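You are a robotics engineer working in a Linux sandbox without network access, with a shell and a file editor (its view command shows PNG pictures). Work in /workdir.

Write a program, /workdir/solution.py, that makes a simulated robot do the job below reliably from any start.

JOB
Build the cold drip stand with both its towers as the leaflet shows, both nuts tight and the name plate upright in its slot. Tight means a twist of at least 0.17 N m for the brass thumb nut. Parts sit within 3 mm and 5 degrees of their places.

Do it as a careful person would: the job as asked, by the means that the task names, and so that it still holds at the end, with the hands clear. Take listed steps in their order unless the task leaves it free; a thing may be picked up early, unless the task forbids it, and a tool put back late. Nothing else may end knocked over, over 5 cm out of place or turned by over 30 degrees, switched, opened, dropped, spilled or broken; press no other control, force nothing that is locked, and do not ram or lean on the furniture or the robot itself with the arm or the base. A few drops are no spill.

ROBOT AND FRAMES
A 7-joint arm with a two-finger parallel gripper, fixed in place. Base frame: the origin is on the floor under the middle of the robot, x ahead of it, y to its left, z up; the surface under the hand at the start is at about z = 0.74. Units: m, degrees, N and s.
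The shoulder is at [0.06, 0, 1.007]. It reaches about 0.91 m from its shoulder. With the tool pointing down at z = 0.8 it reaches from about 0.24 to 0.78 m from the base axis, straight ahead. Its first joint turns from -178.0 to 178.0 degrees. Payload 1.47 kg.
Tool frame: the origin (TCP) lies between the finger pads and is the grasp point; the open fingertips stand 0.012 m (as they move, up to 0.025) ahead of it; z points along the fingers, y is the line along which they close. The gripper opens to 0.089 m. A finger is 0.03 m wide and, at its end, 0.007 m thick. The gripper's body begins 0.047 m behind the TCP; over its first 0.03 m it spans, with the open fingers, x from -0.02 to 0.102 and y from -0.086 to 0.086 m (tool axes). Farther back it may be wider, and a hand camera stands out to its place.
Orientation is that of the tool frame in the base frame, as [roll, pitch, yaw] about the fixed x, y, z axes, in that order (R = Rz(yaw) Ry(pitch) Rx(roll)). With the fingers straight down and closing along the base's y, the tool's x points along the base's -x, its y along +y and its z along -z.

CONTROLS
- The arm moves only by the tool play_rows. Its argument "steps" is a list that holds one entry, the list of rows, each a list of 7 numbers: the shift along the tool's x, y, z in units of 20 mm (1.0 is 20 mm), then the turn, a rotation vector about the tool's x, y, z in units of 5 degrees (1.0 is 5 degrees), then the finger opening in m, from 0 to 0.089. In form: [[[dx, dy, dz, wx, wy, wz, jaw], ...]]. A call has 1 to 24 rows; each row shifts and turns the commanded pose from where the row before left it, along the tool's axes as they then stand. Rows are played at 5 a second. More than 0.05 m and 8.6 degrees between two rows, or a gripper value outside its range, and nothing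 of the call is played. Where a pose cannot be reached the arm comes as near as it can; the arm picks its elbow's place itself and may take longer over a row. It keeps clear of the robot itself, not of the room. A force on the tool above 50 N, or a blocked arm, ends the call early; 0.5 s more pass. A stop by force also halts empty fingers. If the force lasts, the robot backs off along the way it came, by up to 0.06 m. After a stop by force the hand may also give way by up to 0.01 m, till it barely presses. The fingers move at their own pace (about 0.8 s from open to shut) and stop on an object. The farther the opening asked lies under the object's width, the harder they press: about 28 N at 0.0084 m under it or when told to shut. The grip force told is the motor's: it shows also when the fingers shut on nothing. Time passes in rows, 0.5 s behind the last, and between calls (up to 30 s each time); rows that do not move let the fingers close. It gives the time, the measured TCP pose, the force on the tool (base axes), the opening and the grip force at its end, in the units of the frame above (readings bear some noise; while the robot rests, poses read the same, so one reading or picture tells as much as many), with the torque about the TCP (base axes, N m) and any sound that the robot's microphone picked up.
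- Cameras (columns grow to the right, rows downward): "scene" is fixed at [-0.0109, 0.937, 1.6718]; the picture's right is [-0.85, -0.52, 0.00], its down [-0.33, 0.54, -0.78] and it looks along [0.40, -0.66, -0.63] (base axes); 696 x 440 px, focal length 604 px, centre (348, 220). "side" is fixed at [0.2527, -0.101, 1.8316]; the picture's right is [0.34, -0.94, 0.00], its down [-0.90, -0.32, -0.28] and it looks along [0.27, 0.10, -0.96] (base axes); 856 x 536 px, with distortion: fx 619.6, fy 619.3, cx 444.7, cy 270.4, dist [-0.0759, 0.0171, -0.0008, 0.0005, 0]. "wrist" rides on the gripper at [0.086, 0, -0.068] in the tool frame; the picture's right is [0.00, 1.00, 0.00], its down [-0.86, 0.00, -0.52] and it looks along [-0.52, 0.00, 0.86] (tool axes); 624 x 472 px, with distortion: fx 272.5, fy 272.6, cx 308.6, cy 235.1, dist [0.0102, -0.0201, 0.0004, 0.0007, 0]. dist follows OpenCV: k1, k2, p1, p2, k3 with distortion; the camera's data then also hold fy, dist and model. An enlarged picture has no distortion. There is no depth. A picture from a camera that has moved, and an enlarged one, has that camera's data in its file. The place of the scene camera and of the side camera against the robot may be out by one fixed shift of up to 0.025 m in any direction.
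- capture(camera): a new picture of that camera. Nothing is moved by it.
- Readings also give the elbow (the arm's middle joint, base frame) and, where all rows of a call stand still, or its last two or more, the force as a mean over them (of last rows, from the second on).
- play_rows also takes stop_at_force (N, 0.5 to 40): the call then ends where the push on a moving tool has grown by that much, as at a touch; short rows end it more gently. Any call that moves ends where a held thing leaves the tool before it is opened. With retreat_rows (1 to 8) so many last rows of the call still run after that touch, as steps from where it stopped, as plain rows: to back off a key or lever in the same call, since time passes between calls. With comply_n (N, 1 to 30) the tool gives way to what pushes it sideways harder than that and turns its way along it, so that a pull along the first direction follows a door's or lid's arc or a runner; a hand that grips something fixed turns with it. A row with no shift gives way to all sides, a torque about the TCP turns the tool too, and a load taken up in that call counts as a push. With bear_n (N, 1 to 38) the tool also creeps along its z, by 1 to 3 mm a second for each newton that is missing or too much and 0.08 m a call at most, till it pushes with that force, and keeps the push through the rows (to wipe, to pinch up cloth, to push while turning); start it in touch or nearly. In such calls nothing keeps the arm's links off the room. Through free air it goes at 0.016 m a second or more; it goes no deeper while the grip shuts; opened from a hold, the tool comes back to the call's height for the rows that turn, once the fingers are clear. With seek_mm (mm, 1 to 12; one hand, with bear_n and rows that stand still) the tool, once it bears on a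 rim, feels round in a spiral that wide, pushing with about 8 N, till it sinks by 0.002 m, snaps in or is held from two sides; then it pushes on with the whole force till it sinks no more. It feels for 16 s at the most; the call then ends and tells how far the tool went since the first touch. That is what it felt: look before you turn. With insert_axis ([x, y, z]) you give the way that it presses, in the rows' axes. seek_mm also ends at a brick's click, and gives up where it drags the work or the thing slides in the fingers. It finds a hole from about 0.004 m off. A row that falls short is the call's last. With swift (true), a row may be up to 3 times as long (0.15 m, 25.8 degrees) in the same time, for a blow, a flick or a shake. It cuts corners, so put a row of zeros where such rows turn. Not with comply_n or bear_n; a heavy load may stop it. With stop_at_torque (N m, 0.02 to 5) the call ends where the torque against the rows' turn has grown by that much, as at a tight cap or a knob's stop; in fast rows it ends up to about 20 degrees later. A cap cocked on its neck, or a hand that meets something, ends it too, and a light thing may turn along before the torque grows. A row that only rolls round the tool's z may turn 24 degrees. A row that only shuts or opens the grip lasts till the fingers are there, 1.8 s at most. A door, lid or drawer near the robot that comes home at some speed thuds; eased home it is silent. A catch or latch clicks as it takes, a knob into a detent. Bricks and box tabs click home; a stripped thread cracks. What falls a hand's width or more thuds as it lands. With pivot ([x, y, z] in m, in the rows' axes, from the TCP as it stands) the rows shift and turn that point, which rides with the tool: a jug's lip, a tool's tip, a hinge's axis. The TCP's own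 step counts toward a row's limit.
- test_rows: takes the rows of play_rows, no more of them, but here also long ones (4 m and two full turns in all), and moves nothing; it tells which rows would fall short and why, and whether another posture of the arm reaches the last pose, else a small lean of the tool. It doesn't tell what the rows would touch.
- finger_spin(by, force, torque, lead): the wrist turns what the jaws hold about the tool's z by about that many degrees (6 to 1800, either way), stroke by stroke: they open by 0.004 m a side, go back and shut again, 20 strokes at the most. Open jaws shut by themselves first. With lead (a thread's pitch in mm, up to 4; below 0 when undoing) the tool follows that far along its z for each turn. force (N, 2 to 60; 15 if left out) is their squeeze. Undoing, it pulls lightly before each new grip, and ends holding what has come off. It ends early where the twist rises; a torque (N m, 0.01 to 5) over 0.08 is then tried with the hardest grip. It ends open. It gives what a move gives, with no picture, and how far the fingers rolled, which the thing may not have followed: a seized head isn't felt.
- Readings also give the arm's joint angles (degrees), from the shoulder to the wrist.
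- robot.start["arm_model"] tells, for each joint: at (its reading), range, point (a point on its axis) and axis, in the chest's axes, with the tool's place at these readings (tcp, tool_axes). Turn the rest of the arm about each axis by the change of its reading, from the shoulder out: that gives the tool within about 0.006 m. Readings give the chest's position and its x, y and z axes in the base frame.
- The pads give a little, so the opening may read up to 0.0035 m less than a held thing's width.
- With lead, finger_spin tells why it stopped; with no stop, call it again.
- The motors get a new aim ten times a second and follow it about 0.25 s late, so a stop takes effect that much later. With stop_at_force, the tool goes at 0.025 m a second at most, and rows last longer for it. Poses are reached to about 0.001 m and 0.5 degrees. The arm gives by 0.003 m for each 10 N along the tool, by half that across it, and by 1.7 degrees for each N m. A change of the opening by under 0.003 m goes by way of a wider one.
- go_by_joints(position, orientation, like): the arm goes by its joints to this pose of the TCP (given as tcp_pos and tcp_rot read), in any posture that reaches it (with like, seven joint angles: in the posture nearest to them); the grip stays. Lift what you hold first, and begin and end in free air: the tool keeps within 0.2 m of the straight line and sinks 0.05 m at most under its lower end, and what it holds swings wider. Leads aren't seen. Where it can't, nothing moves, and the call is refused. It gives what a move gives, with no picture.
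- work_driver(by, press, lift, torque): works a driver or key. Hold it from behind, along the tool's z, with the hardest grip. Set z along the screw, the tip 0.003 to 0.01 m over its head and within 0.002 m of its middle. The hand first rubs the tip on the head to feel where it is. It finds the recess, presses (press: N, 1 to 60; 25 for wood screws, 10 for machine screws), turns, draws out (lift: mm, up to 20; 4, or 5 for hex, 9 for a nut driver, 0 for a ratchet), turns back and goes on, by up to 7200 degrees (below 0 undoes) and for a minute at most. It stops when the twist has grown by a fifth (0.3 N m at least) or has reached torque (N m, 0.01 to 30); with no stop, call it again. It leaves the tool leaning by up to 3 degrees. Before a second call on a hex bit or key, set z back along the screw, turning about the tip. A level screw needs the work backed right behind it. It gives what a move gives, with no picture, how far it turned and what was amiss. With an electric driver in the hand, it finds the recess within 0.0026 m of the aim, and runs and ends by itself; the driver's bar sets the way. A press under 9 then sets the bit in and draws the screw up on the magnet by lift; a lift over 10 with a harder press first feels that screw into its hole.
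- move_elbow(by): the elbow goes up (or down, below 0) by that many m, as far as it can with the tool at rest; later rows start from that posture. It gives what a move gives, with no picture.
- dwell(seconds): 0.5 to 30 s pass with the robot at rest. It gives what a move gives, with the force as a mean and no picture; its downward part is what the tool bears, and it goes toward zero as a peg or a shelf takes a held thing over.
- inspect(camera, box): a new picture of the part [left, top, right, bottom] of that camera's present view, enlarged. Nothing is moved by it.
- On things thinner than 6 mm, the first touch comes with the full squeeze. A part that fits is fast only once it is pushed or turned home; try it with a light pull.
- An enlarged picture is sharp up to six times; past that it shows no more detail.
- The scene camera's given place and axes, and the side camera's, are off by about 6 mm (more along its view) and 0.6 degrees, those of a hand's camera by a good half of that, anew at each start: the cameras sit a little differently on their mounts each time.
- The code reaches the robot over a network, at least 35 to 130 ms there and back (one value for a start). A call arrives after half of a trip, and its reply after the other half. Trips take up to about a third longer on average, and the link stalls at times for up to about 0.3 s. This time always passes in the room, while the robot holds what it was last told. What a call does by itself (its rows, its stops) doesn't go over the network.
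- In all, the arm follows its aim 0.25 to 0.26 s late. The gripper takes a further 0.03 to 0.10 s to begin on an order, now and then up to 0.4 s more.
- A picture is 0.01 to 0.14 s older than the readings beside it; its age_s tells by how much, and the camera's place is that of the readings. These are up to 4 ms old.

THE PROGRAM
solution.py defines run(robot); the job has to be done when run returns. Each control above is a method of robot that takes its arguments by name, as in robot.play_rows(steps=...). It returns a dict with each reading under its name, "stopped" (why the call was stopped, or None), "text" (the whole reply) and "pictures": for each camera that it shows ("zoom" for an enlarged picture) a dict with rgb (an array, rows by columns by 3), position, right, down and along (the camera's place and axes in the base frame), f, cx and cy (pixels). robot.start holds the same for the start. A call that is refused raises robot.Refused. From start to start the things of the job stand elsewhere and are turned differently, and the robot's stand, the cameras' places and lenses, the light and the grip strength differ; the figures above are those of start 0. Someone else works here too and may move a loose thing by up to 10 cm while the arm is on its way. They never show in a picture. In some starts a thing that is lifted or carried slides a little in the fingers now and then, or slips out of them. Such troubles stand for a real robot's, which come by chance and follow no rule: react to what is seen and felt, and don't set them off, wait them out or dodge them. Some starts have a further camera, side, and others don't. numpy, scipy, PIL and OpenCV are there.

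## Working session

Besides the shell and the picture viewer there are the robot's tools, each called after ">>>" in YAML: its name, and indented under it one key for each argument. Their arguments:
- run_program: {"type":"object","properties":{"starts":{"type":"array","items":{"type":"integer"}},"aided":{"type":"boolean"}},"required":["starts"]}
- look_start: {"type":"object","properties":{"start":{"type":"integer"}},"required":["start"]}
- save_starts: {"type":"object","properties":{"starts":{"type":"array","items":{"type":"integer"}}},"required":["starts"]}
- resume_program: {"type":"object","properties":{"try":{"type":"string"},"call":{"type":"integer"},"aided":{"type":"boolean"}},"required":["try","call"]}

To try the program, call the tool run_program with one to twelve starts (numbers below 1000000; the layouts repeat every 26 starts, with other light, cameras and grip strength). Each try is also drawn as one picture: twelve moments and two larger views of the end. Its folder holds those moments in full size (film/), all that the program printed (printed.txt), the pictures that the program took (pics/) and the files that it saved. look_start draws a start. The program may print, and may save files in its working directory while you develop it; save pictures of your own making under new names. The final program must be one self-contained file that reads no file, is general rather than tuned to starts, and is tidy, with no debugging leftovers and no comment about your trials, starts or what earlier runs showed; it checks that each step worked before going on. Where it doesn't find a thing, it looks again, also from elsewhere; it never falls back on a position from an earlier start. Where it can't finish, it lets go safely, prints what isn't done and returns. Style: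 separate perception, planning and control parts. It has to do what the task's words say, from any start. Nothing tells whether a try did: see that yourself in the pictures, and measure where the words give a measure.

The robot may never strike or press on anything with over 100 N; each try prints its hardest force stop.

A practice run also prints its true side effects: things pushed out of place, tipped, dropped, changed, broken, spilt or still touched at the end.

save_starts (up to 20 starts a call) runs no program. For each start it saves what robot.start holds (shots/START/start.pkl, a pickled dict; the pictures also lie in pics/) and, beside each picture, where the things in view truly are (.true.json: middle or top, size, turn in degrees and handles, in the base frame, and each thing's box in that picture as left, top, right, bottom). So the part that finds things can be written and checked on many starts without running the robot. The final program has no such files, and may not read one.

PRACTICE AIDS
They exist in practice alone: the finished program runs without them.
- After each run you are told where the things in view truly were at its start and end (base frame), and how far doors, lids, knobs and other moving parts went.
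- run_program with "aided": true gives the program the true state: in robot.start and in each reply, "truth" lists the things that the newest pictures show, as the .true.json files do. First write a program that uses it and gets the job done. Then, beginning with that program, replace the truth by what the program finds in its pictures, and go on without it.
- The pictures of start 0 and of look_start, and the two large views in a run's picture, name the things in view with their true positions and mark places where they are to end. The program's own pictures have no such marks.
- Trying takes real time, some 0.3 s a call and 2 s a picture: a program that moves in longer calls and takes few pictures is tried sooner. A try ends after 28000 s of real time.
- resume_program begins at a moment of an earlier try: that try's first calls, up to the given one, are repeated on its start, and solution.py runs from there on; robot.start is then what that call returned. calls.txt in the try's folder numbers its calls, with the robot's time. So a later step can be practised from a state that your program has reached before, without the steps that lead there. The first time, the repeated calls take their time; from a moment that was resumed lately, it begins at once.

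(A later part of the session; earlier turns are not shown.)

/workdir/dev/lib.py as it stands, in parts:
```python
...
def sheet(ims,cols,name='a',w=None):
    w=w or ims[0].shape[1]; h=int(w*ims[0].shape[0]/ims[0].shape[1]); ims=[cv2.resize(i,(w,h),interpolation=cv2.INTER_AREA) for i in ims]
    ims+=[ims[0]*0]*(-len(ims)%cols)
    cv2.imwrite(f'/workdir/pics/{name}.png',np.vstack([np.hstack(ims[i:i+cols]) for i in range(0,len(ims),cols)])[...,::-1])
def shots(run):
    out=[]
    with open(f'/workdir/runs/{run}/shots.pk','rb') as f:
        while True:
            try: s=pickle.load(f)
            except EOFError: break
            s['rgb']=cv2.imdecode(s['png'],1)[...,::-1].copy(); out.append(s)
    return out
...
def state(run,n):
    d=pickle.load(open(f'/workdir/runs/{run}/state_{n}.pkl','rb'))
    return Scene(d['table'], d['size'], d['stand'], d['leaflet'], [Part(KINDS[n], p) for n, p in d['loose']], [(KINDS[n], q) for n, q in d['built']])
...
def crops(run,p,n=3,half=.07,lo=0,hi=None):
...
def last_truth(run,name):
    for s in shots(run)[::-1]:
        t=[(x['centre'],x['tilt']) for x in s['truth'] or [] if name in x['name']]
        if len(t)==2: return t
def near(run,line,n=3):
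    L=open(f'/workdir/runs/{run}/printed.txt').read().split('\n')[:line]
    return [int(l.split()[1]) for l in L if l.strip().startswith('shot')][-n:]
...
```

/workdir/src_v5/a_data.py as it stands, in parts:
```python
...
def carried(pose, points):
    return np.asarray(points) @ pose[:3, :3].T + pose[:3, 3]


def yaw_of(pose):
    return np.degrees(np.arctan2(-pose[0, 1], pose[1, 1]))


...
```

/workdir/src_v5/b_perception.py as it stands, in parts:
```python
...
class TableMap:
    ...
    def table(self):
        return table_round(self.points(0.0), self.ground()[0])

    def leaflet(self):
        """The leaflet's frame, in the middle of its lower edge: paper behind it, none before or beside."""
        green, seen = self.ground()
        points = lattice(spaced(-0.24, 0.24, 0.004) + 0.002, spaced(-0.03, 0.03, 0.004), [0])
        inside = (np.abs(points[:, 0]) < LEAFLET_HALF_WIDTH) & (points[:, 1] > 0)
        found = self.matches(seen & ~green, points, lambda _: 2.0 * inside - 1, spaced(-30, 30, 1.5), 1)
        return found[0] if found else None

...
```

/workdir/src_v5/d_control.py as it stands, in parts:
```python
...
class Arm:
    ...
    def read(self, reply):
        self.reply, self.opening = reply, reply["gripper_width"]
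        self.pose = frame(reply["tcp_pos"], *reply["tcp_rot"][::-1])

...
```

```bash
cd /workdir; for s in 52 53 59 63; do ls runs/031_start$s runs/031_start$s/film | tr '\n' ' '; echo; done; cat dev/q3.py; grep -n "lying\|landed\|boards\|patches" runs/031_start52/printed.txt | tail -8 | cut -c1-160;  grep -n "lying\|landed\|boards\|patches\|DROP" runs/031_start59/printed.txt | tail -32 | cut -c1-160
```

```text
runs/031_start52: calls.txt film film.png pics printed.txt shots.pk solution.py state_0.pkl state_1.pkl state_2.pkl state_3.pkl state_3r.pkl state_4.pkl state_5.pkl state_6.pkl state_6r.pkl state_7.pkl state_7r.pkl state_7rr.pkl state_7rrr.pkl state_7rrrr.pkl state_m1.pkl state_m2.pkl state_m3.pkl state_m4.pkl state_m5.pkl state_m6.pkl state_m7.pkl  runs/031_start52/film: 00_0s.png 01_23s.png 02_73s.png 03_95s.png 04_121s.png 05_155s.png 06_205s.png 07_255s.png 08_318s.png 09_399s.png 10_558s.png 11_694s.png 
runs/031_start53: calls.txt film film.png pics printed.txt shots.pk solution.py state_0.pkl state_1.pkl state_1r.pkl state_2.pkl state_3.pkl state_3r.pkl state_3rr.pkl state_4.pkl state_4r.pkl state_4rr.pkl state_5.pkl state_6.pkl state_7.pkl state_8.pkl state_8r.pkl state_8rr.pkl state_8rrr.pkl state_m1.pkl state_m2.pkl state_m3.pkl state_m4.pkl state_m5.pkl state_m6.pkl state_m7.pkl state_m8.pkl state_m9.pkl  runs/031_start53/film: 00_0s.png 01_76s.png 02_136s.png 03_198s.png 04_308s.png 05_484s.png 06_752s.png 07_990s.png 08_1270s.png 09_1492s.png 10_1858s.png 11_2231s.png 
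runs/031_start59: calls.txt film film.png pics printed.txt shots.pk solution.py state_0.pkl state_1.pkl state_2.pkl state_3.pkl state_4.pkl state_5.pkl state_6.pkl state_6r.pkl state_6rr.pkl state_7.pkl state_m1.pkl state_m2.pkl state_m3.pkl  runs/031_start59/film: 00_0s.png 01_27s.png 02_79s.png 03_107s.png 04_158s.png 05_199s.png 06_277s.png 07_347s.png 08_514s.png 09_636s.png 10_837s.png 11_929s.png 
runs/031_start63: calls.txt film film.png pics printed.txt shots.pk solution.py state_0.pkl state_0r.pkl state_0rr.pkl state_1.pkl state_2.pkl state_3.pkl state_4.pkl state_4r.pkl state_4rr.pkl state_4rrr.pkl state_4rrrr.pkl state_m1.pkl state_m2.pkl state_m3.pkl state_m4.pkl state_m5.pkl state_m6.pkl state_m7.pkl  runs/031_start63/film: 00_0s.png 01_23s.png 02_67s.png 03_105s.png 04_137s.png 05_178s.png 06_256s.png 07_329s.png 08_409s.png 09_564s.png 10_696s.png 11_850s.png 
import cv2,glob,numpy as np,sys
ims=[];ims2=[]
for f in sorted(glob.glob(f'/workdir/runs/{sys.argv[1]}_start*/film.png')):
    im=cv2.imread(f); n=f.split('start')[1].split('/')[0]
    a=cv2.resize(im[400:600,960:1280],None,fx=1.5,fy=1.5,interpolation=cv2.INTER_CUBIC); cv2.putText(a,n,(400,20),0,.7,(0,255,255),2); ims.append(a)
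ims+=[ims[0]*0]*(-len(ims)%3)
cv2.imwrite('/workdir/pics/ends.png',np.vstack([np.hstack(ims[i:i+3]) for i in range(0,len(ims),3)]))
209:    landed column 0.67 [ 0.2 -0.1  0.5] tilt 0
328:    patches thumb nut [([0.5860000252723694, 0.05299999937415123], 0.76)]
329:    lying thumb nut [588.7  53.4 748. ] 0.89/0 [588.  54. 748.]
298:    boards thumb nut 0.21/90 [295. 481. 776.] | 0.12/90 [359. 383. 884.] | 0.10/90 [355. 355. 776.]
330:DROP thumb nut [584. 212. 836.] height 88 t 438 
383:    patches thumb nut [([0.5989999771118164, 0.17499999701976776], 0.72), ([0.531000018119812, 0.18700000643730164], 0.12)]
384:    lying thumb nut [600.1 174.9 748. ] 0.82/0 [600. 174. 748.]
400:    landed thumb nut -0.19 [ 4.6 10.6  2.1] tilt 6
401:    patches thumb nut [([-0.23899999260902405, 0.6349999904632568], 0.3), ([-0.18799999356269836, 0.5849999785423279], 0.28), ([0.03999999910593033, 0.36199
410:    patches thumb nut [([-0.23399999737739563, 0.628000020980835], 0.18)]
411:    lying thumb nut [-239.   634.5  748. ] -0.26/90 [-244.  657.  752.] | -
422:    patches thumb nut [([-0.1860000044107437, 0.5809999704360962], 0.18), ([-0.24199999868869781, 0.6370000243186951], 0.18), ([-0.14100000262260437, 0.5370
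423:    lying thumb nut [-188.2  584.6  748. ] -0.42/90 [-202.  587.  752.] | -
424:    boards thumb nut 0.22/90 [295. 480. 776.] | 0.14/90 [359. 383. 884.] | 0.10/90 [319. 390. 776.]
457:    patches thumb nut [([0.5299999713897705, 0.18700000643730164], 0.11)]
458:    lying thumb nut [600.  174.7 748. ] -0.02/180 [608. 171. 748.] | -0.04/24 [608. 175. 751.]
459:    lying thumb nut [530.  187.2 748. ] -0.36/90 [560. 190. 752.] | -0.35/99 [560. 192. 753.]
468:    landed thumb nut -0.18 [ 5.2 10.1  2. ] tilt 5
469:    patches thumb nut [([-0.18700000643730164, 0.5839999914169312], 0.32), ([-0.23899999260902405, 0.6349999904632568], 0.3), ([-0.07500000298023224, 0.4729
480:    patches thumb nut [([-0.24199999868869781, 0.6370000243186951], 0.19), ([-0.1850000023841858, 0.5799999833106995], 0.18), ([-0.14000000059604645, 0.5360
481:    lying thumb nut [-187.3  583.7  748. ] -0.41/90 [-202.  589.  752.] | -
482:    lying thumb nut [-242.3  637.4  748. ] -0.33/53 [-221.  666.  752.] | -
492:    patches thumb nut [([-0.23399999737739563, 0.628000020980835], 0.19)]
493:    lying thumb nut [-239.   634.5  748. ] -0.27/90 [-244.  657.  752.] | -
494:    boards thumb nut 0.22/90 [295. 480. 776.] | 0.14/90 [359. 383. 884.] | 0.10/90 [319. 390. 776.]
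524:    patches thumb nut [([0.531000018119812, 0.18700000643730164], 0.11)]
525:    lying thumb nut [600.1 174.9 748. ] -0.08/90 [606. 176. 752.] | -0.11/26 [609. 176. 752.]
526:    lying thumb nut [531.3 187.4 748. ] -0.28/90 [562. 194. 752.] | -0.26/78 [562. 194. 752.]
535:    landed thumb nut -0.20 [ 3.6 10.   1.7] tilt 8
536:    patches thumb nut [([-0.18799999356269836, 0.5849999785423279], 0.34), ([-0.23899999260902405, 0.6349999904632568], 0.33), ([-0.1509999930858612, 0.5479
547:    patches thumb nut [([-0.18799999356269836, 0.5830000042915344], 0.18), ([-0.24199999868869781, 0.6370000243186951], 0.18), ([-0.13899999856948853, 0.535
548:    lying thumb nut [-188.2  584.6  748. ] -0.43/90 [-171.  559.  752.] | -
556:    patches thumb nut [([-0.23499999940395355, 0.6299999952316284], 0.19)]
557:    lying thumb nut [-239.   634.5  748. ] -0.29/90 [-242.  659.  752.] | -
558:    boards thumb nut 0.22/90 [295. 480. 776.] | 0.14/90 [359. 383. 884.] | 0.10/90 [319. 390. 776.]
```

```bash
cd /workdir; sed -n 225,543p src/b_perception.py
```

```text
    """
    total, count, least = 0, 0, 1
    for view in views:
        points, pixels, normals, shown = view.trace(outline, pose, shifts[:, None])
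        vectors = sample(view.edges, pixels)
        x, y = normals.T
        total += ((vectors[..., 0] * (x * x - y * y) + vectors[..., 1] * 2 * x * y) * shown).sum(1)
        count, least = count + shown.sum(1), max(least, least_shown * len(points))
    return total / np.maximum(count, least)


def best_of(found):
    """The pair with the highest score."""
    return max(found, key=lambda item: item[0], default=(0, None))


def best_shift(views, outline, pose, search, step):
    """The score and the pose at which the outline agrees best, within a level search distance."""
    steps = spaced(-search, search, step)
    shifts = lattice(steps, steps, [0])
    scores = agreement(views, outline, pose, shifts)
    return scores.max(), shifted(pose, shifts[scores.argmax()])


def colours_at(views, points, pose):
    """Red, blue and light of the points that show, as log ratios against the table's colour."""
    found = [np.zeros((0, 3))]
    for view in views:
        pixels = view.project(carried(pose, points))
        shown = sample(view.free, pixels) > 0.99
        if shown.mean() > 0.3:
            found.append(sample(view.colours, pixels)[shown] - view.table_colour)
    red, green, blue = np.concatenate(found).T
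    return np.stack([red - green, blue - green, green], 1)


def colour_misfit(views, kind, pose):
    """How far the colours at a pose, glare aside, are from those of the kind; about 1 is usual for it."""
    misfits = []
    for points, red, blue, light in kind.colours:
        seen = colours_at(views, points, pose)
        glare = seen[:, 2] > light + 0.45
        seen = seen[~glare] if 4 * glare.sum() < 3 * len(seen) else seen
        hue_spread = 0.03 + 0.2 * np.hypot(red, blue)
        misfits.append(np.linalg.norm((np.median(seen, 0) - (red, blue, light)) / (hue_spread, hue_spread, 0.3))
                       if len(seen) else 9.0)
    return np.mean(misfits)


def refine(views, outline, arrange, spread, reaches):
    """Fits the values that arrange turns into a pose, so that the outline lies on edges in the views.

    The values start at zero, and spread tells how far they are expected to stray from it.
    """
    def nearest_edges(view, pose, reach):
        points, pixels, normals, shown = view.trace(outline, pose)
        scale = view.focal / np.linalg.norm(pose[:3, 3] - view.camera()[0])
        offsets = spaced(-1, 1, 0.04) * max(2.0, reach * scale)
        line = pixels[:, None] + normals[:, None] * offsets[:, None]
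        step = 0.6 * normals[:, None]
        slope = np.linalg.norm(sample(view.colours, line + step) - sample(view.colours, line - step), axis=2)
        strength = np.sqrt(slope) * (1 - 0.5 * (offsets / offsets[-1]) ** 2)
        peak = (slope >= np.roll(slope, 1, 1)) & (slope > np.roll(slope, -1, 1))
        peak[:, [0, -1]] = False
        pick = np.arange(len(points)), (strength * peak).argmax(1)
        keep = shown & peak[pick] & (slope[pick] > FAINT_EDGE)
        return points[keep], line[pick][keep], normals[keep] / max(1.0, reach * scale / 4)

    values = np.zeros(len(spread))
    for reach in reaches:
        targets = [nearest_edges(view, arrange(values * spread), reach) for view in views]

        def misfit(trial):
            pose = arrange(trial * spread)
            errors = np.concatenate([((view.project(carried(pose, points)) - pixels) * normals).sum(1)
                                     for view, (points, pixels, normals) in zip(views, targets)])
            return np.r_[np.arcsinh(2 * errors) / 2, trial]

        values = least_squares(misfit, values, x_scale="jac", max_nfev=12).x
    return arrange(values * spread)


def settle(views, outline, kind, pose, search):
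    """The best pose within the search distance of a pose, at the same height and tilt."""
    pose = best_shift(views, outline, pose, search, 0.0007)[1]
    turns = not kind.is_round or Part(kind, pose).has_fallen
    return refine(views, outline, lambda v: frame(pose[:3, 3] + (*v[:2], 0), v[2] * turns) @ shifted(pose, -pose[:3, 3]),
                  (0.003, 0.003, 3), (0.003, 0.002, 0.001, 0.0007) if turns else (0.001, 0.0007))


def fit_stand(views, scene, mount):
    """The stand's pose, fitted to the views. While the stand is bare, the mount is fitted with it."""
    if scene.built:
        return settle([view.without(scene.built_parts()) for view in views], BASE.outline, BASE, scene.stand, 0.004)
    before = mount.error.copy()

    def arrange(values):
        mount.error = before + values[3:]
        return scene.stand @ frame((*values[:2], 0), values[2])

    return refine(views, BASE.outline, arrange, (0.01, 0.01, 3, 0.003, 0.003, 0.01, 0.006, 0.006, 0.006, 0.002),
                  (0.008, 0.006, 0.004, 0.003, 0.002, 0.0015, 0.001, 0.001))


def shows_base(view, scene):
    print('    base %.2f' % best_shift([view.without(scene.built_parts())], BASE.outline, scene.stand, 0.0015, 0.0005)[0])  # DEV
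    return best_shift([view.without(scene.built_parts())], BASE.outline, scene.stand, 0.0015, 0.0005)[0] > 0.4


def rated(views, kind, pose):
    """A rough pose improved a little, and how much it looks like a part of the kind, up to 1."""
    score, pose = best_shift(views, kind.outline, pose, 0.0015, 0.00075)
    return score - 0.04 * max(0.0, colour_misfit(views, kind, pose) ** 2 - 1), pose


def find_stand(table_map, scene):
    """The stand's pose, with what is built on it, or None."""
    found = []
    for pose in table_map.candidates(BASE, 3):
        turned = pose @ frame((0, 2 * BASE_MIDDLE_Y, 0), 180)
        for stand in (pose, turned):
            views = [view.without(replace(scene, stand=stand).built_parts()) for view in table_map.views]
            found.append(rated(views, BASE, settle(views, BASE.outline, BASE, stand, 0.002)))
    print('    stand scores', [round(item[0], 2) for item in found])  # DEV
    score, pose = best_of(found)
    return pose if score > 0.4 else None


def find_parts(table_map, scene):
    """The missing parts that stand upright on the table, each with its score."""
    wanted, found, parts = scene.missing(), [], {}
    for kind in set(wanted):
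        for pose in table_map.candidates(kind, 24):
            if scene.base().gap_to(pose[:3, 3]) > 0.001:
                score, pose = rated(table_map.views, kind, pose)
                found.append((score, Part(kind, pose)))
    for score, part in sorted(found, key=lambda item: -item[0]):
        if (score > 0.4 and part.kind in wanted
                and all(other.gap_to(part.points).min() > -0.004 for other in scene.loose + list(parts))):
            wanted.remove(part.kind)
            parts[part] = score
    return parts


def resting_attitudes(kind):
    """The ways in which a part may rest by itself, as a list of headings for each."""
    if kind.is_round:
        return [[frame(yaw=yaw, pitch=tilt) for yaw in range(0, 360, 6 if tilt % 180 else 360)]
                for tilt in {kind.rest_tilt(tilt) for tilt in range(0, 181, 3)}]
    if kind is SHELF:
        return [[frame(yaw=yaw) for yaw in range(0, 180, 2)]]
    return [[frame(yaw=yaw, roll=roll) for yaw in range(0, 180, 5)] for roll in (0, 90)]


def propped_attitudes(kind):
    """The ways in which a part may lean on something."""
    if kind.is_round:
        angles = [(yaw, tilt, 0) for tilt in range(10, 180, 10)
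                  for yaw in spaced(0, 360, 10 / np.sin(np.radians(tilt)))[1:]]
    elif kind is SHELF:
        angles = lattice(range(0, 180, 3), spaced(-24, 24, 6), spaced(-40, 40, 20))
    else:
        angles = lattice(range(0, 180, 8), spaced(-40, 40, 10), range(0, 180, 20))
    return [frame((0, 0, 0), *turns) for turns in angles]


def hue_misfit(views, part):
    """How far the hue all over a part is from that of its kind; about 1 is usual for it."""
    seen, (_, red, blue, _) = colours_at(views, part.kind.surface, part.pose), part.kind.colours[0]
    return np.hypot(*(np.median(seen, 0)[:2] - (red, blue))) / (0.05 + 0.2 * np.hypot(red, blue)) if len(seen) else 9.0


def fit_freely(views, kind, pose):
    """The score and the part for a rough pose that is fitted with no tilt or height held."""
    middle = frame((0, 0, kind.height / 2))

    def arrange(values):
        turn = frame((0, 0, 0), 0 if kind.is_round else values[5], *values[3:5])
        return shifted(pose @ middle @ turn @ np.linalg.inv(middle), values[:3])

    part = Part(kind, refine(views, kind.contour, arrange, (0.003, 0.003, 0.001, 5, 5, 5), (0.003, 0.002, 0.0015, 0.001)))
    sunk = max(0.0, TABLE_Z - 0.0015 - part.bottom)
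    doubt = 40 * sunk + 0.04 * max(0.0, hue_misfit(views, part) ** 2 - 1)
    return agreement(views, kind.contour, part.pose, least_shown=1.5)[0] - doubt, part


def text_up(views, part):
    """The name plate with its frame turned so that the bold line of its text is in its upper half."""
    contrast = np.zeros(2)
    for view in views:
        eye = carried(np.linalg.inv(part.pose), view.camera()[0])
        points = lattice(spaced(-0.028, 0.028, 0.0015), [np.copysign(0.005, eye[1])], (0.007, 0.009, 0.024, 0.026))
        light = sample(view.colours, view.project(carried(part.pose, points))).mean(1).reshape(-1, 2, 2)
        contrast += (abs(eye[1]) / np.linalg.norm(eye)) ** 3 * np.abs(np.diff(light, axis=0)).mean((0, 2))
    print('    text', contrast * 1000)  # DEV
    is_up = contrast[0] < contrast[1] * (1 if part.has_fallen else 2)
    return part if is_up else part.flipped()


def fits_near(views, kind, site, attitudes, count):
    """Scores and parts for the attitudes that fit best near a site, with their lowest points at its level."""
    steps = spaced(-0.03, 0.03, 0.002)
    shifts, rough = lattice(steps, steps, [0]), []
    soft, stride = [view.blurred() for view in views], max(2, len(kind.creases) // 100)
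    for attitude in attitudes:
        part = Part(kind, attitude)
        pose = shifted(attitude, np.subtract(site, (*part.middle[:2], part.bottom)))
        scores = agreement(soft, lambda eye: kind.contour(eye)[::stride], pose, shifts, least_shown=1.5)
        rough.append((scores.max(), shifted(pose, shifts[scores.argmax()])))
    return [fit_freely(views, kind, pose) for _, pose in sorted(rough, key=lambda item: -item[0])[:count]]


def find_resting(views, scene, kind, site):
    """The score and the part that fit best near a site, where the part rests by itself on the site's level."""
    views = [view.without([part for part in scene.known() if part.top > site[2] + 0.002], scene.leaflet) for view in views]
    found = []
    for headings in resting_attitudes(kind):
        for score, part in fits_near(views, kind, site, headings, 6):
            rest = part.settled(site[2])
            rests = np.linalg.norm(turn_between(part.pose, rest.pose)) < 9 and part.bottom < site[2] + 0.003
            if scene.gap_round(part) > -0.006:
                found.append((score, rest if rests else part))
    return best_of(found)


def find_propped(views, scene, kind, site):
    """The score and the part that fit best near a site, where the part leans on something."""
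    if np.linalg.norm(scene.points() - site, axis=1).min() > 0.03 + max(kind.size) / 2:
        return 0, None
    views = [view.without(scene.built_parts() + scene.loose) for view in views]
    return best_of((score - 0.04, part) for score, part in fits_near(views, kind, site, propped_attitudes(kind), 20)
                   if abs(scene.gap_round(part)) < 0.006)


def identify(views, scene, kind, site):
    """The score and the part that fit best near a site: on the table, on a board, or leaning on something."""
    x, y, _ = site
    levels = [TABLE_Z] + [board.top for board in scene.boards() if board.gap_to((x, y, board.top)) < 0.01]
    found = [find_resting(views, scene, kind, (x, y, level)) for level in levels]
    if best_of(found)[0] < 0.75:
        found.append(find_propped(views, scene, kind, (x, y, TABLE_Z)))
    print('    lying', kind.name, (np.array(site) * 1000).round(1), ' | '.join('%.2f/%.0f %s' % (a, tilt_of(b.pose), (b.middle * 1000).round()) if b else '-' for a, b in found))  # DEV
    score, part = best_of(found)
    if score > 0 and kind is PLATE:
        part = text_up(views, part)
    if score > 0 and kind is COLUMN and tilt_of(part.pose) > 100:
        part = part.flipped()
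    return score, part


def site_on_boards(views, scene, kind):
    """The middle of what looks most like a part of the kind that rests on the base or the shelf, or None."""
    found = []
    for board in scene.boards():
        length, breadth, height = board.kind.size
        grid = lattice(*[spaced(0.029 - extent / 2, extent / 2 - 0.029, 0.058) for extent in (length, breadth)], [height])
        for site in carried(board.pose, grid):
            showing = [view for view in views if sample(view.free, view.project(site[None]))[0] > 0.99]
            found += [find_resting(showing[:4], scene, kind, site)] if showing else []
    print('    boards', kind.name, ' | '.join('%.2f/%.0f %s' % (a, tilt_of(b.pose), (b.middle * 1000).round()) for a, b in sorted(found, key=lambda item: -item[0])[:3] if b))  # DEV
    score, part = best_of(found)
    return part.middle if score > 0.25 else None


def find_landed(views, kind, seat):
    """The part that has come to rest in its seat or a little over it, or None."""
    soft, fits = [view.blurred() for view in views], []
    steps = spaced(-0.008, 0.008, 0.002)
    shifts = lattice(steps, steps, spaced(0, kind.entry - kind.seat + 0.002, 0.002))
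    for pitch, roll in ((0, 0), (7, 0), (-7, 0), (0, 10), (0, -10)):
        pose = seat @ frame(pitch=pitch, roll=roll)
        part = fit_freely(views, kind, shifted(pose, shifts[agreement(soft, kind.contour, pose, shifts).argmax()]))[1]
        fits.append(((rated(views, kind, part.pose)[0] + agreement(views, kind.contour, part.pose)[0]) / 2, part))
    score, part = best_of(fits)
    print('    landed', kind.name, '%.2f' % score, ((np.linalg.inv(seat) @ part.pose)[:3, 3] * 1000).round(1), 'tilt %.0f' % tilt_of(part.pose))  # DEV
    if score < 0.46:
        return None
    top = shifted(seat, part.pose[:3, 3] - seat[:3, 3] + kind.height * (part.pose[:3, 2] - UP))
    return Part(kind, top) if tilt_of(part.pose) < 6 and kind is not SHELF else part


def locate(view, part):
    """The exact pose of a part in a close view, or None if it isn't about where it was."""
    kind = part.kind
    outline = kind.contour if part.has_fallen else kind.outline
    pose = settle([view], outline, kind, part.pose, 0.008)
    score = agreement([view], outline, pose)[0]
    misfit = 0.0 if part.has_fallen else colour_misfit([view], kind, pose)
    print('    locate', kind.name, (pose[:2, 3] * 1000).round(1), 'shift %.1f score %.2f colour %.1f' % (apart(pose, part.pose) * 1000, score, misfit))  # DEV
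    return pose if score > (0.4 if part.has_fallen else kind.least_score) and misfit < (4 if score < 0.8 else 8) else None


def hold_in(view, kind, hold):
    """The pose of a held part in the tool frame. It may have slid down and swung since it was gripped."""
    pivot = frame((0, 0, fingertip(kind.width) - kind.bite / 2))
    offsets = lattice(spaced(-0.0015, 0.0015, 0.0003), [0], spaced(-0.004, kind.bite, 0.0004))
    doubts = 0.08 * (offsets[:, 0] / 0.001) ** 2 + 0.05 * np.minimum(np.abs(offsets[:, 2]) / 0.001, 1)
    found = []
    for pitch in spaced(-15, 15, 2.5):
        swung = pivot @ frame(pitch=pitch) @ np.linalg.inv(pivot) @ hold
        scores = agreement([view], kind.outline, view.tool @ swung, offsets @ view.tool[:3, :3].T)
        scores -= doubts + 0.15 * (pitch != 0)
        found.append((scores.max(), shifted(swung, offsets[scores.argmax()])))
    score, pose = best_of(found)
    print('    hold %.2f' % score, ((pose - hold)[:3, 3] * 1000).round(1), 'pitch %.1f' % turn_between(hold, pose)[1])  # DEV
    return pose


def pose_near(view, kind, seat):
    """The pose of a part that sits within a few mm of its seat, or None if it isn't seen there."""
    level = settle([view], kind.outline, kind, seat, 0.004)
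    pivot = frame((0, 0, kind.height))
    pose = refine([view], kind.outline, lambda v: level @ pivot @ frame(v[:3], 0, *v[3:]) @ np.linalg.inv(pivot),
                  (0.002, 0.002, 0.001, 1, 1), (0.0007, 0.0005))
    scores = [agreement([view], kind.outline, fit)[0] for fit in (level, pose)]
    print('    seat', kind.name, ((np.linalg.inv(seat) @ level)[:2, 3] * 1000).round(1), 'free', ((np.linalg.inv(seat) @ pose)[:3, 3] * 1000).round(1), 'tilt %.1f scores %.2f %.2f' % (tilt_of(pose), *scores))  # DEV
    if max(scores) < 0.4:
        return None
    return level if scores[0] > scores[1] - 0.15 else pose
```

```bash
cd /workdir; sed -n 1,224p src/b_perception.py
```

```text
# ======================================================================================
# Perception
# ======================================================================================

MAP_STEP = 0.00125
FAINT_EDGE = 0.02       # a slope of the log colour, per pixel, that counts as half an edge


def log_colours(rgb):
    return np.log(rgb.astype(np.float32) + 12)


def greenness(colours):
    return colours[..., 1] - (colours[..., 0] + colours[..., 2]) / 2


def sample(image, pixels):
    flat = pixels.reshape(-1, 2).astype(np.float32)
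    grid = np.resize(flat, (len(flat) // 1024 + 1, 1024, 2))
    values = cv2.remap(image, grid, None, cv2.INTER_LINEAR, borderMode=cv2.BORDER_CONSTANT)
    return values.reshape(-1, *image.shape[2:])[:len(flat)].reshape(pixels.shape[:-1] + image.shape[2:])


def edge_field(colours):
    """Per pixel a vector at twice the angle of the colour's slope, 0 to 1 long with its strength."""
    dx, dy = cv2.Sobel(colours, -1, 1, 0, scale=1 / 8), cv2.Sobel(colours, -1, 0, 1, scale=1 / 8)
    xx, yy, xy = (np.einsum("ijk,ijk->ij", a, b) for a, b in ((dx, dx), (dy, dy), (dx, dy)))
    return np.dstack([xx - yy, 2 * xy]) / (xx + yy + FAINT_EDGE ** 2)[..., None]


@dataclass
class Mount:
    """How the hand camera differs from its data: shift, turn (radians) and focal length (share)."""
    error: np.ndarray = field(default_factory=lambda: np.zeros(7))


class View:
    """An undistorted picture of the hand camera."""

    def __init__(self, picture, tool, opening, mount):
        self.tool, self.mount = tool, mount
        self.axes = np.stack([picture["right"], picture["down"], picture["along"]], 1)
        self.focal, self.centre = picture["f"], np.array([picture["cx"], picture["cy"]]) - 0.5
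        self.colours = cv2.GaussianBlur(log_colours(picture["rgb"]), (0, 0), 0.7)
        self.edges = edge_field(self.colours)
        self.free = np.ones(self.colours.shape[:2], np.float32)
        self.free[:3] = self.free[-3:] = self.free[:, :3] = self.free[:, -3:] = 0
        for box in finger_boxes(opening):
            for points in np.split(corners([box]), 2):
                self.hide(carried(tool, points))
        green = (greenness(self.colours) > 0.07) & (self.free > 0)
        self.table_colour = np.median(self.colours[green if green.any() else ~green], 0)

    def camera(self):
        error = self.mount.error
        position = self.tool[:3, 3] + self.axes @ (CAMERA_AT @ CAMERA_AXES + error[:3])
        return position, self.axes @ Rotation.from_rotvec(error[3:6]).as_matrix(), self.focal * (1 + error[6])

    def project(self, points):
        position, axes, focal = self.camera()
        local = (points - position) @ axes
        return local[..., :2] / np.maximum(local[..., 2:], 1e-3) * focal + self.centre

    def trace(self, outline, pose, shifts=0.0):
        """Points, pixels, normals in the picture, and visibility of an outline at a pose."""
        edge = outline(carried(np.linalg.inv(pose), self.camera()[0]))
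        points = carried(pose, edge[:, 0])
        along = self.project(points + 1e-4 * edge[:, 1] @ pose[:3, :3].T) - self.project(points)
        normals = along[:, ::-1] * (1, -1) / (np.linalg.norm(along, axis=1, keepdims=True) + 1e-9)
        pixels = self.project(points + shifts)
        return edge[:, 0], pixels, normals, sample(self.free, pixels) > 0.99

    def hide(self, points):
        """Leaves out of the picture what the hull of the points covers."""
        pixels = np.clip(self.project(points), -20000, 20000).round().astype(np.int32)
        cv2.fillConvexPoly(self.free, cv2.convexHull(pixels), 0)

    def without(self, parts, leaflet=None):
        view = copy(self)
        view.free = self.free.copy()
        for part in parts:
            view.hide(part.points)
        if leaflet is not None:
            view.hide_leaflet(leaflet)
        view.free = cv2.erode(view.free, np.ones((5, 5)))
        return view

    def blurred(self):
        view = copy(self)
        view.edges = cv2.GaussianBlur(self.edges, (0, 0), 2.0)
        return view

    def hide_leaflet(self, leaflet):
        position, axes, focal = self.camera()
        rows, columns = self.free.shape
        pixels = lattice(np.arange(rows), np.arange(columns))[:, ::-1]
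        rays = np.c_[(pixels - self.centre) / focal, np.ones(len(pixels))] @ axes.T @ leaflet[:3, :3]
        origin = carried(np.linalg.inv(leaflet), position)
        for slope in (np.array([0, *LEAFLET_TOP]), np.array([0, LEAFLET_DEPTH, 0])):
            normal, length = np.cross((1, 0, 0), slope), np.linalg.norm(slope)
            distance = -(origin @ normal) / (rays @ normal + 1e-12)
            hits = origin + distance[:, None] * rays
            covered = ((distance > 0) & (np.abs(hits[:, 0]) < LEAFLET_HALF_WIDTH + 0.006)
                       & (np.abs(hits @ slope / length - length / 2) < length / 2 + 0.006))
            self.free[covered.reshape(rows, columns)] = 0


def table_round(points, green):
    """The frame and the size of the rectangle round the largest green area in a lattice of points."""
    labels, _ = ndimage.label(ndimage.binary_opening(green, np.ones((3, 3))))
    largest = labels.ravel() == 1 + np.bincount(labels.ravel(), minlength=2)[1:].argmax()
    centre, size, yaw = cv2.minAreaRect(points[largest, :2].astype(np.float32))
    yaw += 90 * (size[0] < size[1])
    return facing_robot(frame((*centre, TABLE_Z), yaw)), (max(size), min(size))


def find_table(picture):
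    """The table's rough frame and size, from a fixed camera's picture."""
    xs, ys = spaced(-0.5, 1.4, 0.005), spaced(-1.25, 1.25, 0.005)
    points = lattice(xs, ys, [TABLE_Z])
    local = (points - picture["position"]) @ np.stack([picture["right"], picture["down"], picture["along"]], 1)
    pixels = local[:, :2] / np.maximum(local[:, 2:], 1e-3) * picture["f"] + (picture["cx"], picture["cy"])
    return table_round(points, greenness(sample(log_colours(picture["rgb"]), pixels)).reshape(len(xs), -1) > 0.075)


def facing_robot(pose):
    """The pose, turned by half a turn if its y points toward the robot."""
    return pose if pose[:2, 1] @ (pose[:2, 3] - SHOULDER[:2]) > 0 else pose @ frame(yaw=180)


class TableMap:
    """The views of an area of the table, redrawn from straight above at any height."""

    def __init__(self, views, origin, size):
        self.views, self.origin = views, origin
        self.xs, self.ys = (np.arange(-extent / 2, extent / 2, MAP_STEP) for extent in size)

    def points(self, height):
        return carried(self.origin, lattice(self.xs, self.ys, [height])).astype(np.float32)

    def layers(self, height):
        points = self.points(height)
        for view in self.views:
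            pixels = view.project(points).astype(np.float32).reshape(len(self.xs), -1, 2)
            colours, free = (cv2.remap(image, pixels, None, cv2.INTER_LINEAR) for image in (view.colours, view.free))
            yield view, colours, cv2.erode(free, np.ones((3, 3))) > 0.99

    def edges(self, height):
        total, count = 0, 0.5
        for _, colours, free in self.layers(height):
            total, count = total + edge_field(colours) * free[..., None], count + free
        return (-total[..., 0] + 1j * total[..., 1]) / count

    def matches(self, image, points, weights_at, yaws, count):
        """The best poses for weighted points on the image."""
        shape = [fft.next_fast_len(n + int(np.abs(points).max() / MAP_STEP) + 8) for n in image.shape]
        image = ndimage.gaussian_filter(image.astype(np.complex64), 0.6)
        spectrum = fft.fft2(image, shape)
        best, best_yaw = np.full(image.shape, -np.inf), np.zeros(image.shape)
        for yaw in yaws:
            cells = np.round(carried(frame(yaw=yaw), points)[:, :2] / MAP_STEP).astype(int)
            kernel = np.zeros(shape, np.complex64)
            np.add.at(kernel, tuple(cells.T), weights_at(yaw))
            score = fft.ifft2(spectrum * fft.fft2(kernel).conj()).real[:image.shape[0], :image.shape[1]]
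            best_yaw[score > best] = yaw
            best = np.maximum(best, score)
        peaks = np.argwhere((best == ndimage.maximum_filter(best, 11)) & (best > 1e-3))
        peaks = peaks[np.argsort(-best[tuple(peaks.T)])[:count]]
        return [self.origin @ frame((self.xs[i], self.ys[j], 0), best_yaw[i, j]) for i, j in peaks]

    def candidates(self, kind, count):
        points, tangents = kind.top[:, 0], kind.top[:, 1]
        doubled = -(tangents[:, 0] + 1j * tangents[:, 1]) ** 2 / len(points)
        step = np.degrees(2 * MAP_STEP / np.abs(points[:, 0]).mean())
        yaws = [0] if kind.is_round else np.arange(0, 180, step)
        return self.matches(self.edges(points[0, 2]), points,
                            lambda yaw: doubled * np.exp(2j * np.radians(yaw)), yaws, count)

    def ground(self):
        """Where the views show the table's green, and where they show anything."""
        green = seen = False
        for view, colours, free in self.layers(0.0):
            green = green | (free & (greenness(colours) > 0.6 * greenness(view.table_colour)))
            seen = seen | free
        return green, seen

    def table(self):
        return table_round(self.points(0.0), self.ground()[0])

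    def leaflet(self):
        """The leaflet's frame, in the middle of its lower edge: paper behind it, none before or beside."""
        green, seen = self.ground()
        points = lattice(spaced(-0.24, 0.24, 0.004) + 0.002, spaced(-0.03, 0.03, 0.004), [0])
        inside = (np.abs(points[:, 0]) < LEAFLET_HALF_WIDTH) & (points[:, 1] > 0)
        found = self.matches(seen & ~green, points, lambda _: 2.0 * inside - 1, spaced(-30, 30, 1.5), 1)
        return found[0] if found else None

    def patches(self, scene, kind, count):
        """The middles of the areas that differ most from the table in hue, at the size of a kind."""
        height = min(kind.size[1:]) / 2
        total, weight = 0, 0.3
        for view, colours, free in self.layers(height):
            hue = np.std(colours - view.table_colour, axis=2)
            total, weight = total + np.clip(hue / 0.025 - 0.5, 0, 1) * free, weight + free
        points = self.points(height)
        odd = total / weight * scene.on_table(points, 0.01).reshape(total.shape)
        odd = ndimage.gaussian_filter(odd, max(kind.size) / 3 / MAP_STEP, mode="constant")
        peaks = np.flatnonzero((odd == ndimage.maximum_filter(odd, 31)) & (odd > 0.08))
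        print('    patches', kind.name, [(points[i, :2].round(3).tolist(), round(float(odd.ravel()[i]), 2)) for i in peaks[np.argsort(-odd.ravel()[peaks])[:count + 2]]])  # DEV
        return points[peaks[np.argsort(-odd.ravel()[peaks])[:count]]]


def map_of(views, scene):
    for view in views:
        view.hide_leaflet(scene.leaflet)
    return TableMap(views, scene.table, scene.table_size)


def agreement(views, outline, pose, shifts=np.zeros((1, 3)), least_shown=0.3):
    """How well the pictures show an outline at a pose, up to 1, for each shift of the pose.

    For a full score, the shares of the outline that are in the views have to add up to the least shown.
```

```bash
cd /workdir; cat > /tmp/v1.py <<'E'
exec(open('/workdir/dev/lib.py').read())
ims=[]
ims+=crops('031_start52',(.588,.054,.748),3,.08)
ims+=crops('031_start63',(.592,.041,.754),3,.09,lo=-12)
ims+=crops('031_start53',(.694,-.322,.771),3,.09,lo=-100)
ims+=crops('031_start59',(.600,.175,.748),3,.09,lo=-60)
sheet(ims,6,w=250)
print(last_truth('031_start53','glass'))
E
python3 /tmp/v1.py; grep -n "^DROP\|found thumb\|locate thumb\|^stock\|lying thumb\|^== step" runs/031_start59/printed.txt | cut -c1-140 | sed -n 7,34p
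```

```text
[([0.118, 0.135, 0.767], 90), ([0.694, -0.322, 0.771], 70)]
126:== step 3 column t 142.4 cpu 22
150:== step 4 column t 168.5 cpu 23
189:== step 5 shelf t 219.4 cpu 23
210:== step 6 thumb nut t 241.3 cpu 24
214:    locate thumb nut [-11.9 638.2] shift 1.0 score 0.89 colour 0.7
219:DROP thumb nut [206. 567. 836.] height 88 t 256 
261:    found thumb nut [602. 168.] 0.89 True
288:    lying thumb nut [-237.2  632.8  748. ] -0.29/90 [-242.  659.  752.] | -
297:    lying thumb nut [-190.   586.3  748. ] -0.39/90 [-169.  555.  752.] | -
299:stock 13 missing ['thumb nut']
319:    found thumb nut [602. 168.] 0.87 True
320:stock 14 missing []
321:== step 6 thumb nut t 421.4 cpu 70
325:    locate thumb nut [601.7 167.7] shift 0.2 score 0.92 colour 2.8
330:DROP thumb nut [584. 212. 836.] height 88 t 438 
374:    found thumb nut [600. 175.] 0.89 False
384:    lying thumb nut [600.1 174.9 748. ] 0.82/0 [600. 174. 748.]
411:    lying thumb nut [-239.   634.5  748. ] -0.26/90 [-244.  657.  752.] | -
423:    lying thumb nut [-188.2  584.6  748. ] -0.42/90 [-202.  587.  752.] | -
425:stock 13 missing ['thumb nut']
445:    found thumb nut [600. 175.] 0.86 False
458:    lying thumb nut [600.  174.7 748. ] -0.02/180 [608. 171. 748.] | -0.04/24 [608. 175. 751.]
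459:    lying thumb nut [530.  187.2 748. ] -0.36/90 [560. 190. 752.] | -0.35/99 [560. 192. 753.]
481:    lying thumb nut [-187.3  583.7  748. ] -0.41/90 [-202.  589.  752.] | -
482:    lying thumb nut [-242.3  637.4  748. ] -0.33/53 [-221.  666.  752.] | -
493:    lying thumb nut [-239.   634.5  748. ] -0.27/90 [-244.  657.  752.] | -
495:stock 13 missing ['thumb nut']
515:    found thumb nut [600. 175.] 0.86 False
```

View /workdir/pics/a.png

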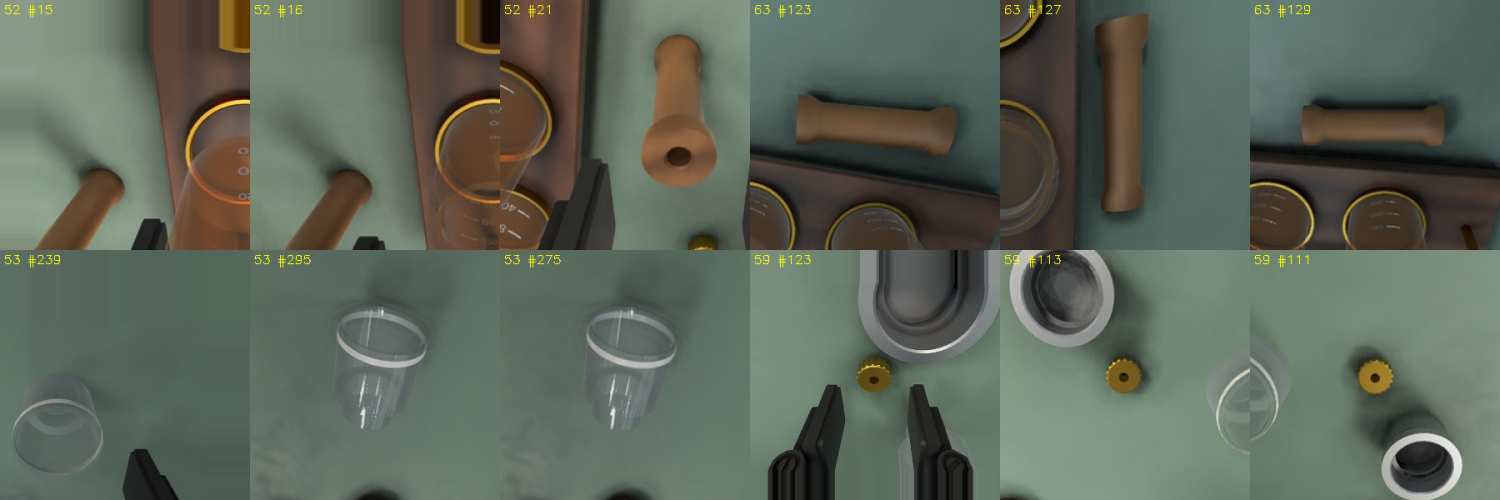

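```bash
cd /workdir; cat > /tmp/v1.py <<'E'
exec(open('/workdir/dev/lib.py').read())
S=shots('031_start59'); sc=state('031_start59','m3')
L=open('/workdir/runs/031_start59/printed.txt').read().split('\n')
print(near('031_start59',261,12))
ims=[S[i]['rgb'] for i in near('031_start59',261,11)[:8]]
sheet(ims,4,w=420)
print(sc.table[:2,3],yaw_of(sc.table),sc.table_size, carried(np.linalg.inv(sc.table),(.206,.567,.74)), carried(np.linalg.inv(sc.table),sc.leaflet[:3,3]))
E
python3 /tmp/v1.py; grep -n "^DROP brew\|found brew\|^stock\|lying brew\|patches brew" runs/031_start53/printed.txt | cut -c1-230 | sed 's/\([0-9]\.[0-9][0-9][0-9]\)[0-9]*/\1/g' | tail -22; grep -n "def gap_to" -B22 -A48 src/a_data.py
```

```text
[30, 31, 32, 33, 34, 35, 36, 37, 38, 39, 40, 41]
[0.43 0.46] -44.52866363525391 (1.2559363842010498, 0.7118913531303406) [-0.23 -0.08  0.  ] [-0.09  0.14  0.  ]
1210:    lying brew glass [ 242.  -144.1  768. ] 0.08/0 [ 223. -146.  774.] | -
1211:    lying brew glass [ 238.3 -107.8  768. ] -0.03/180 [ 205. -121.  774.] | -
1213:stock 10 missing ['brew glass', 'brew glass']
1246:    patches brew glass [([0.699, -0.326], 0.54), ([0.239, -0.273], 0.23), ([0.244, 0.081], 0.22), ([0.240, -0.146], 0
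1257:    patches brew glass [([0.699, -0.326], 0.53)]
1258:    lying brew glass [ 698.8 -327.2  768. ] 0.20/90 [ 692. -321.  768.] | -
1267:    patches brew glass []
1268:    lying brew glass [ 240.2 -274.1  768. ] -0.04/90 [ 216. -262.  768.] | -
1279:    patches brew glass [([0.238, 0.046], 0.13), ([0.238, 0.115], 0.12)]
1280:    lying brew glass [244.2  80.9 768. ] 0.06/90 [236.  85. 768.] | -
1281:    lying brew glass [237.9  45.9 768. ] 0.05/0 [229.  20. 774.] | -
1283:stock 10 missing ['brew glass', 'brew glass']
1311:    patches brew glass [([0.699, -0.326], 0.55), ([0.240, -0.314], 0.25), ([0.243, 0.081], 0.23), ([0.240, -0.158], 0.2
1322:    patches brew glass [([0.699, -0.326], 0.53)]
1323:    lying brew glass [ 698.8 -327.2  768. ] 0.22/90 [ 693. -321.  768.] | -
1332:    patches brew glass [([0.239, -0.268], 0.08)]
1333:    lying brew glass [ 241.3 -314.1  768. ] -0.02/0 [ 210. -301.  774.] | -
1334:    lying brew glass [ 240.1 -269.1  768. ] -0.02/0 [ 209. -300.  774.] | -
1347:    patches brew glass [([0.238, 0.045], 0.13), ([0.238, 0.115], 0.12)]
1348:    lying brew glass [242.9  80.9 768. ] 0.05/90 [234.  85. 768.] | -
1349:    lying brew glass [237.9  44.7 768. ] 0.05/0 [228.  20. 774.] | -
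1351:stock 10 missing ['brew glass', 'brew glass']
348-        return self.points[:, 2].min()
349-
350-    @property
351-    def has_fallen(self):
352-        return tilt_of(self.pose) > 25 and self.kind is not SHELF
353-
354-    @property
355-    def is_on_stand(self):
356-        return self.bottom > TABLE_Z + BASE_TOP - 0.005
357-
358-    def settled(self, level=TABLE_Z):
359-        """The part as it comes to rest when it is let go on a level surface."""
360-        tilt, points = tilt_of(self.pose), self.points
361-        rest, axis = self.kind.rest_tilt(tilt), np.cross(UP, self.pose[:3, 2])
362-        turn = frame(points[points[:, 2].argmin()])
363-        turn[:3, :3] = Rotation.from_rotvec(axis / (np.linalg.norm(axis) + 1e-9) * (rest - tilt), True).as_matrix()
364-        pose = turn @ shifted(self.pose, -turn[:3, 3])
365-        return Part(self.kind, raised(pose, level - Part(self.kind, pose).bottom) if rest else standing(pose, level))
366-
367-    def flipped(self):
368-        return Part(self.kind, self.pose @ frame((0, 0, self.kind.height), roll=180))
369-
370:    def gap_to(self, points):
371-        """Distance of points from the cylinder or box around the part, below zero inside it."""
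372-        half = np.array(self.kind.size) / 2
373-        local = np.abs(carried(np.linalg.inv(self.pose), points) - (0, 0, half[2]))
374-        if self.kind.is_round:
375-            local, half = np.stack([np.hypot(local[..., 0], local[..., 1]), local[..., 2]], -1), half[1:]
376-        return np.linalg.norm(np.maximum(local - half, 0), axis=-1) + np.minimum((local - half).max(-1), 0)
377-
378-
379-@dataclass
380-class Scene:
381-    """What is known of the table. The frames of table, stand and leaflet have y away from the robot."""
382-    table: np.ndarray
383-    table_size: tuple
384-    stand: np.ndarray = None
385-    leaflet: np.ndarray = None
386-    loose: list = field(default_factory=list)
387-    built: list = field(default_factory=list)   # (kind, seat) of what sits on the stand
388-
389-    def seat_pose(self, kind, seat):
390-        return self.stand @ frame((*seat, kind.seat))
391-
392-    def base(self):
393-        return Part(BASE, self.stand @ frame((0, BASE_MIDDLE_Y, 0)))
394-
395-    def built_parts(self):
396-        return [Part(kind, self.seat_pose(kind, seat)) for kind, seat in self.built]
397-
398-    def left_to_do(self):
399-        return [(kind, seat) for kind in LEAFLET_ORDER for seat in kind.seats if (kind, seat) not in self.built]
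400-
401-    def missing(self):
402-        """The kinds, one for each part, that are neither built in nor known to lie about."""
403-        return list((Counter(kind for kind, _ in self.left_to_do()) - Counter(part.kind for part in self.loose)).elements())
404-
405-    def known(self):
406-        return [self.base()] + self.built_parts() + self.loose
407-
408-    def points(self):
409-        """Points on all that stands on the table."""
410-        return np.concatenate([carried(self.leaflet, LEAFLET_SURFACE), carried(self.stand, ROD_AXES)]
411-                              + [part.points for part in self.known()])
412-
413-    def gap_round(self, part):
414-        """The distance of a part from all that stands on the table, below zero where they would overlap."""
415-        inside = max(other.kind.depth(carried(np.linalg.inv(other.pose), part.middle)) for other in self.known())
416-        return -max(inside, part.kind.depth(carried(np.linalg.inv(part.pose), self.points())).max())
417-
418-    def boards(self):
```

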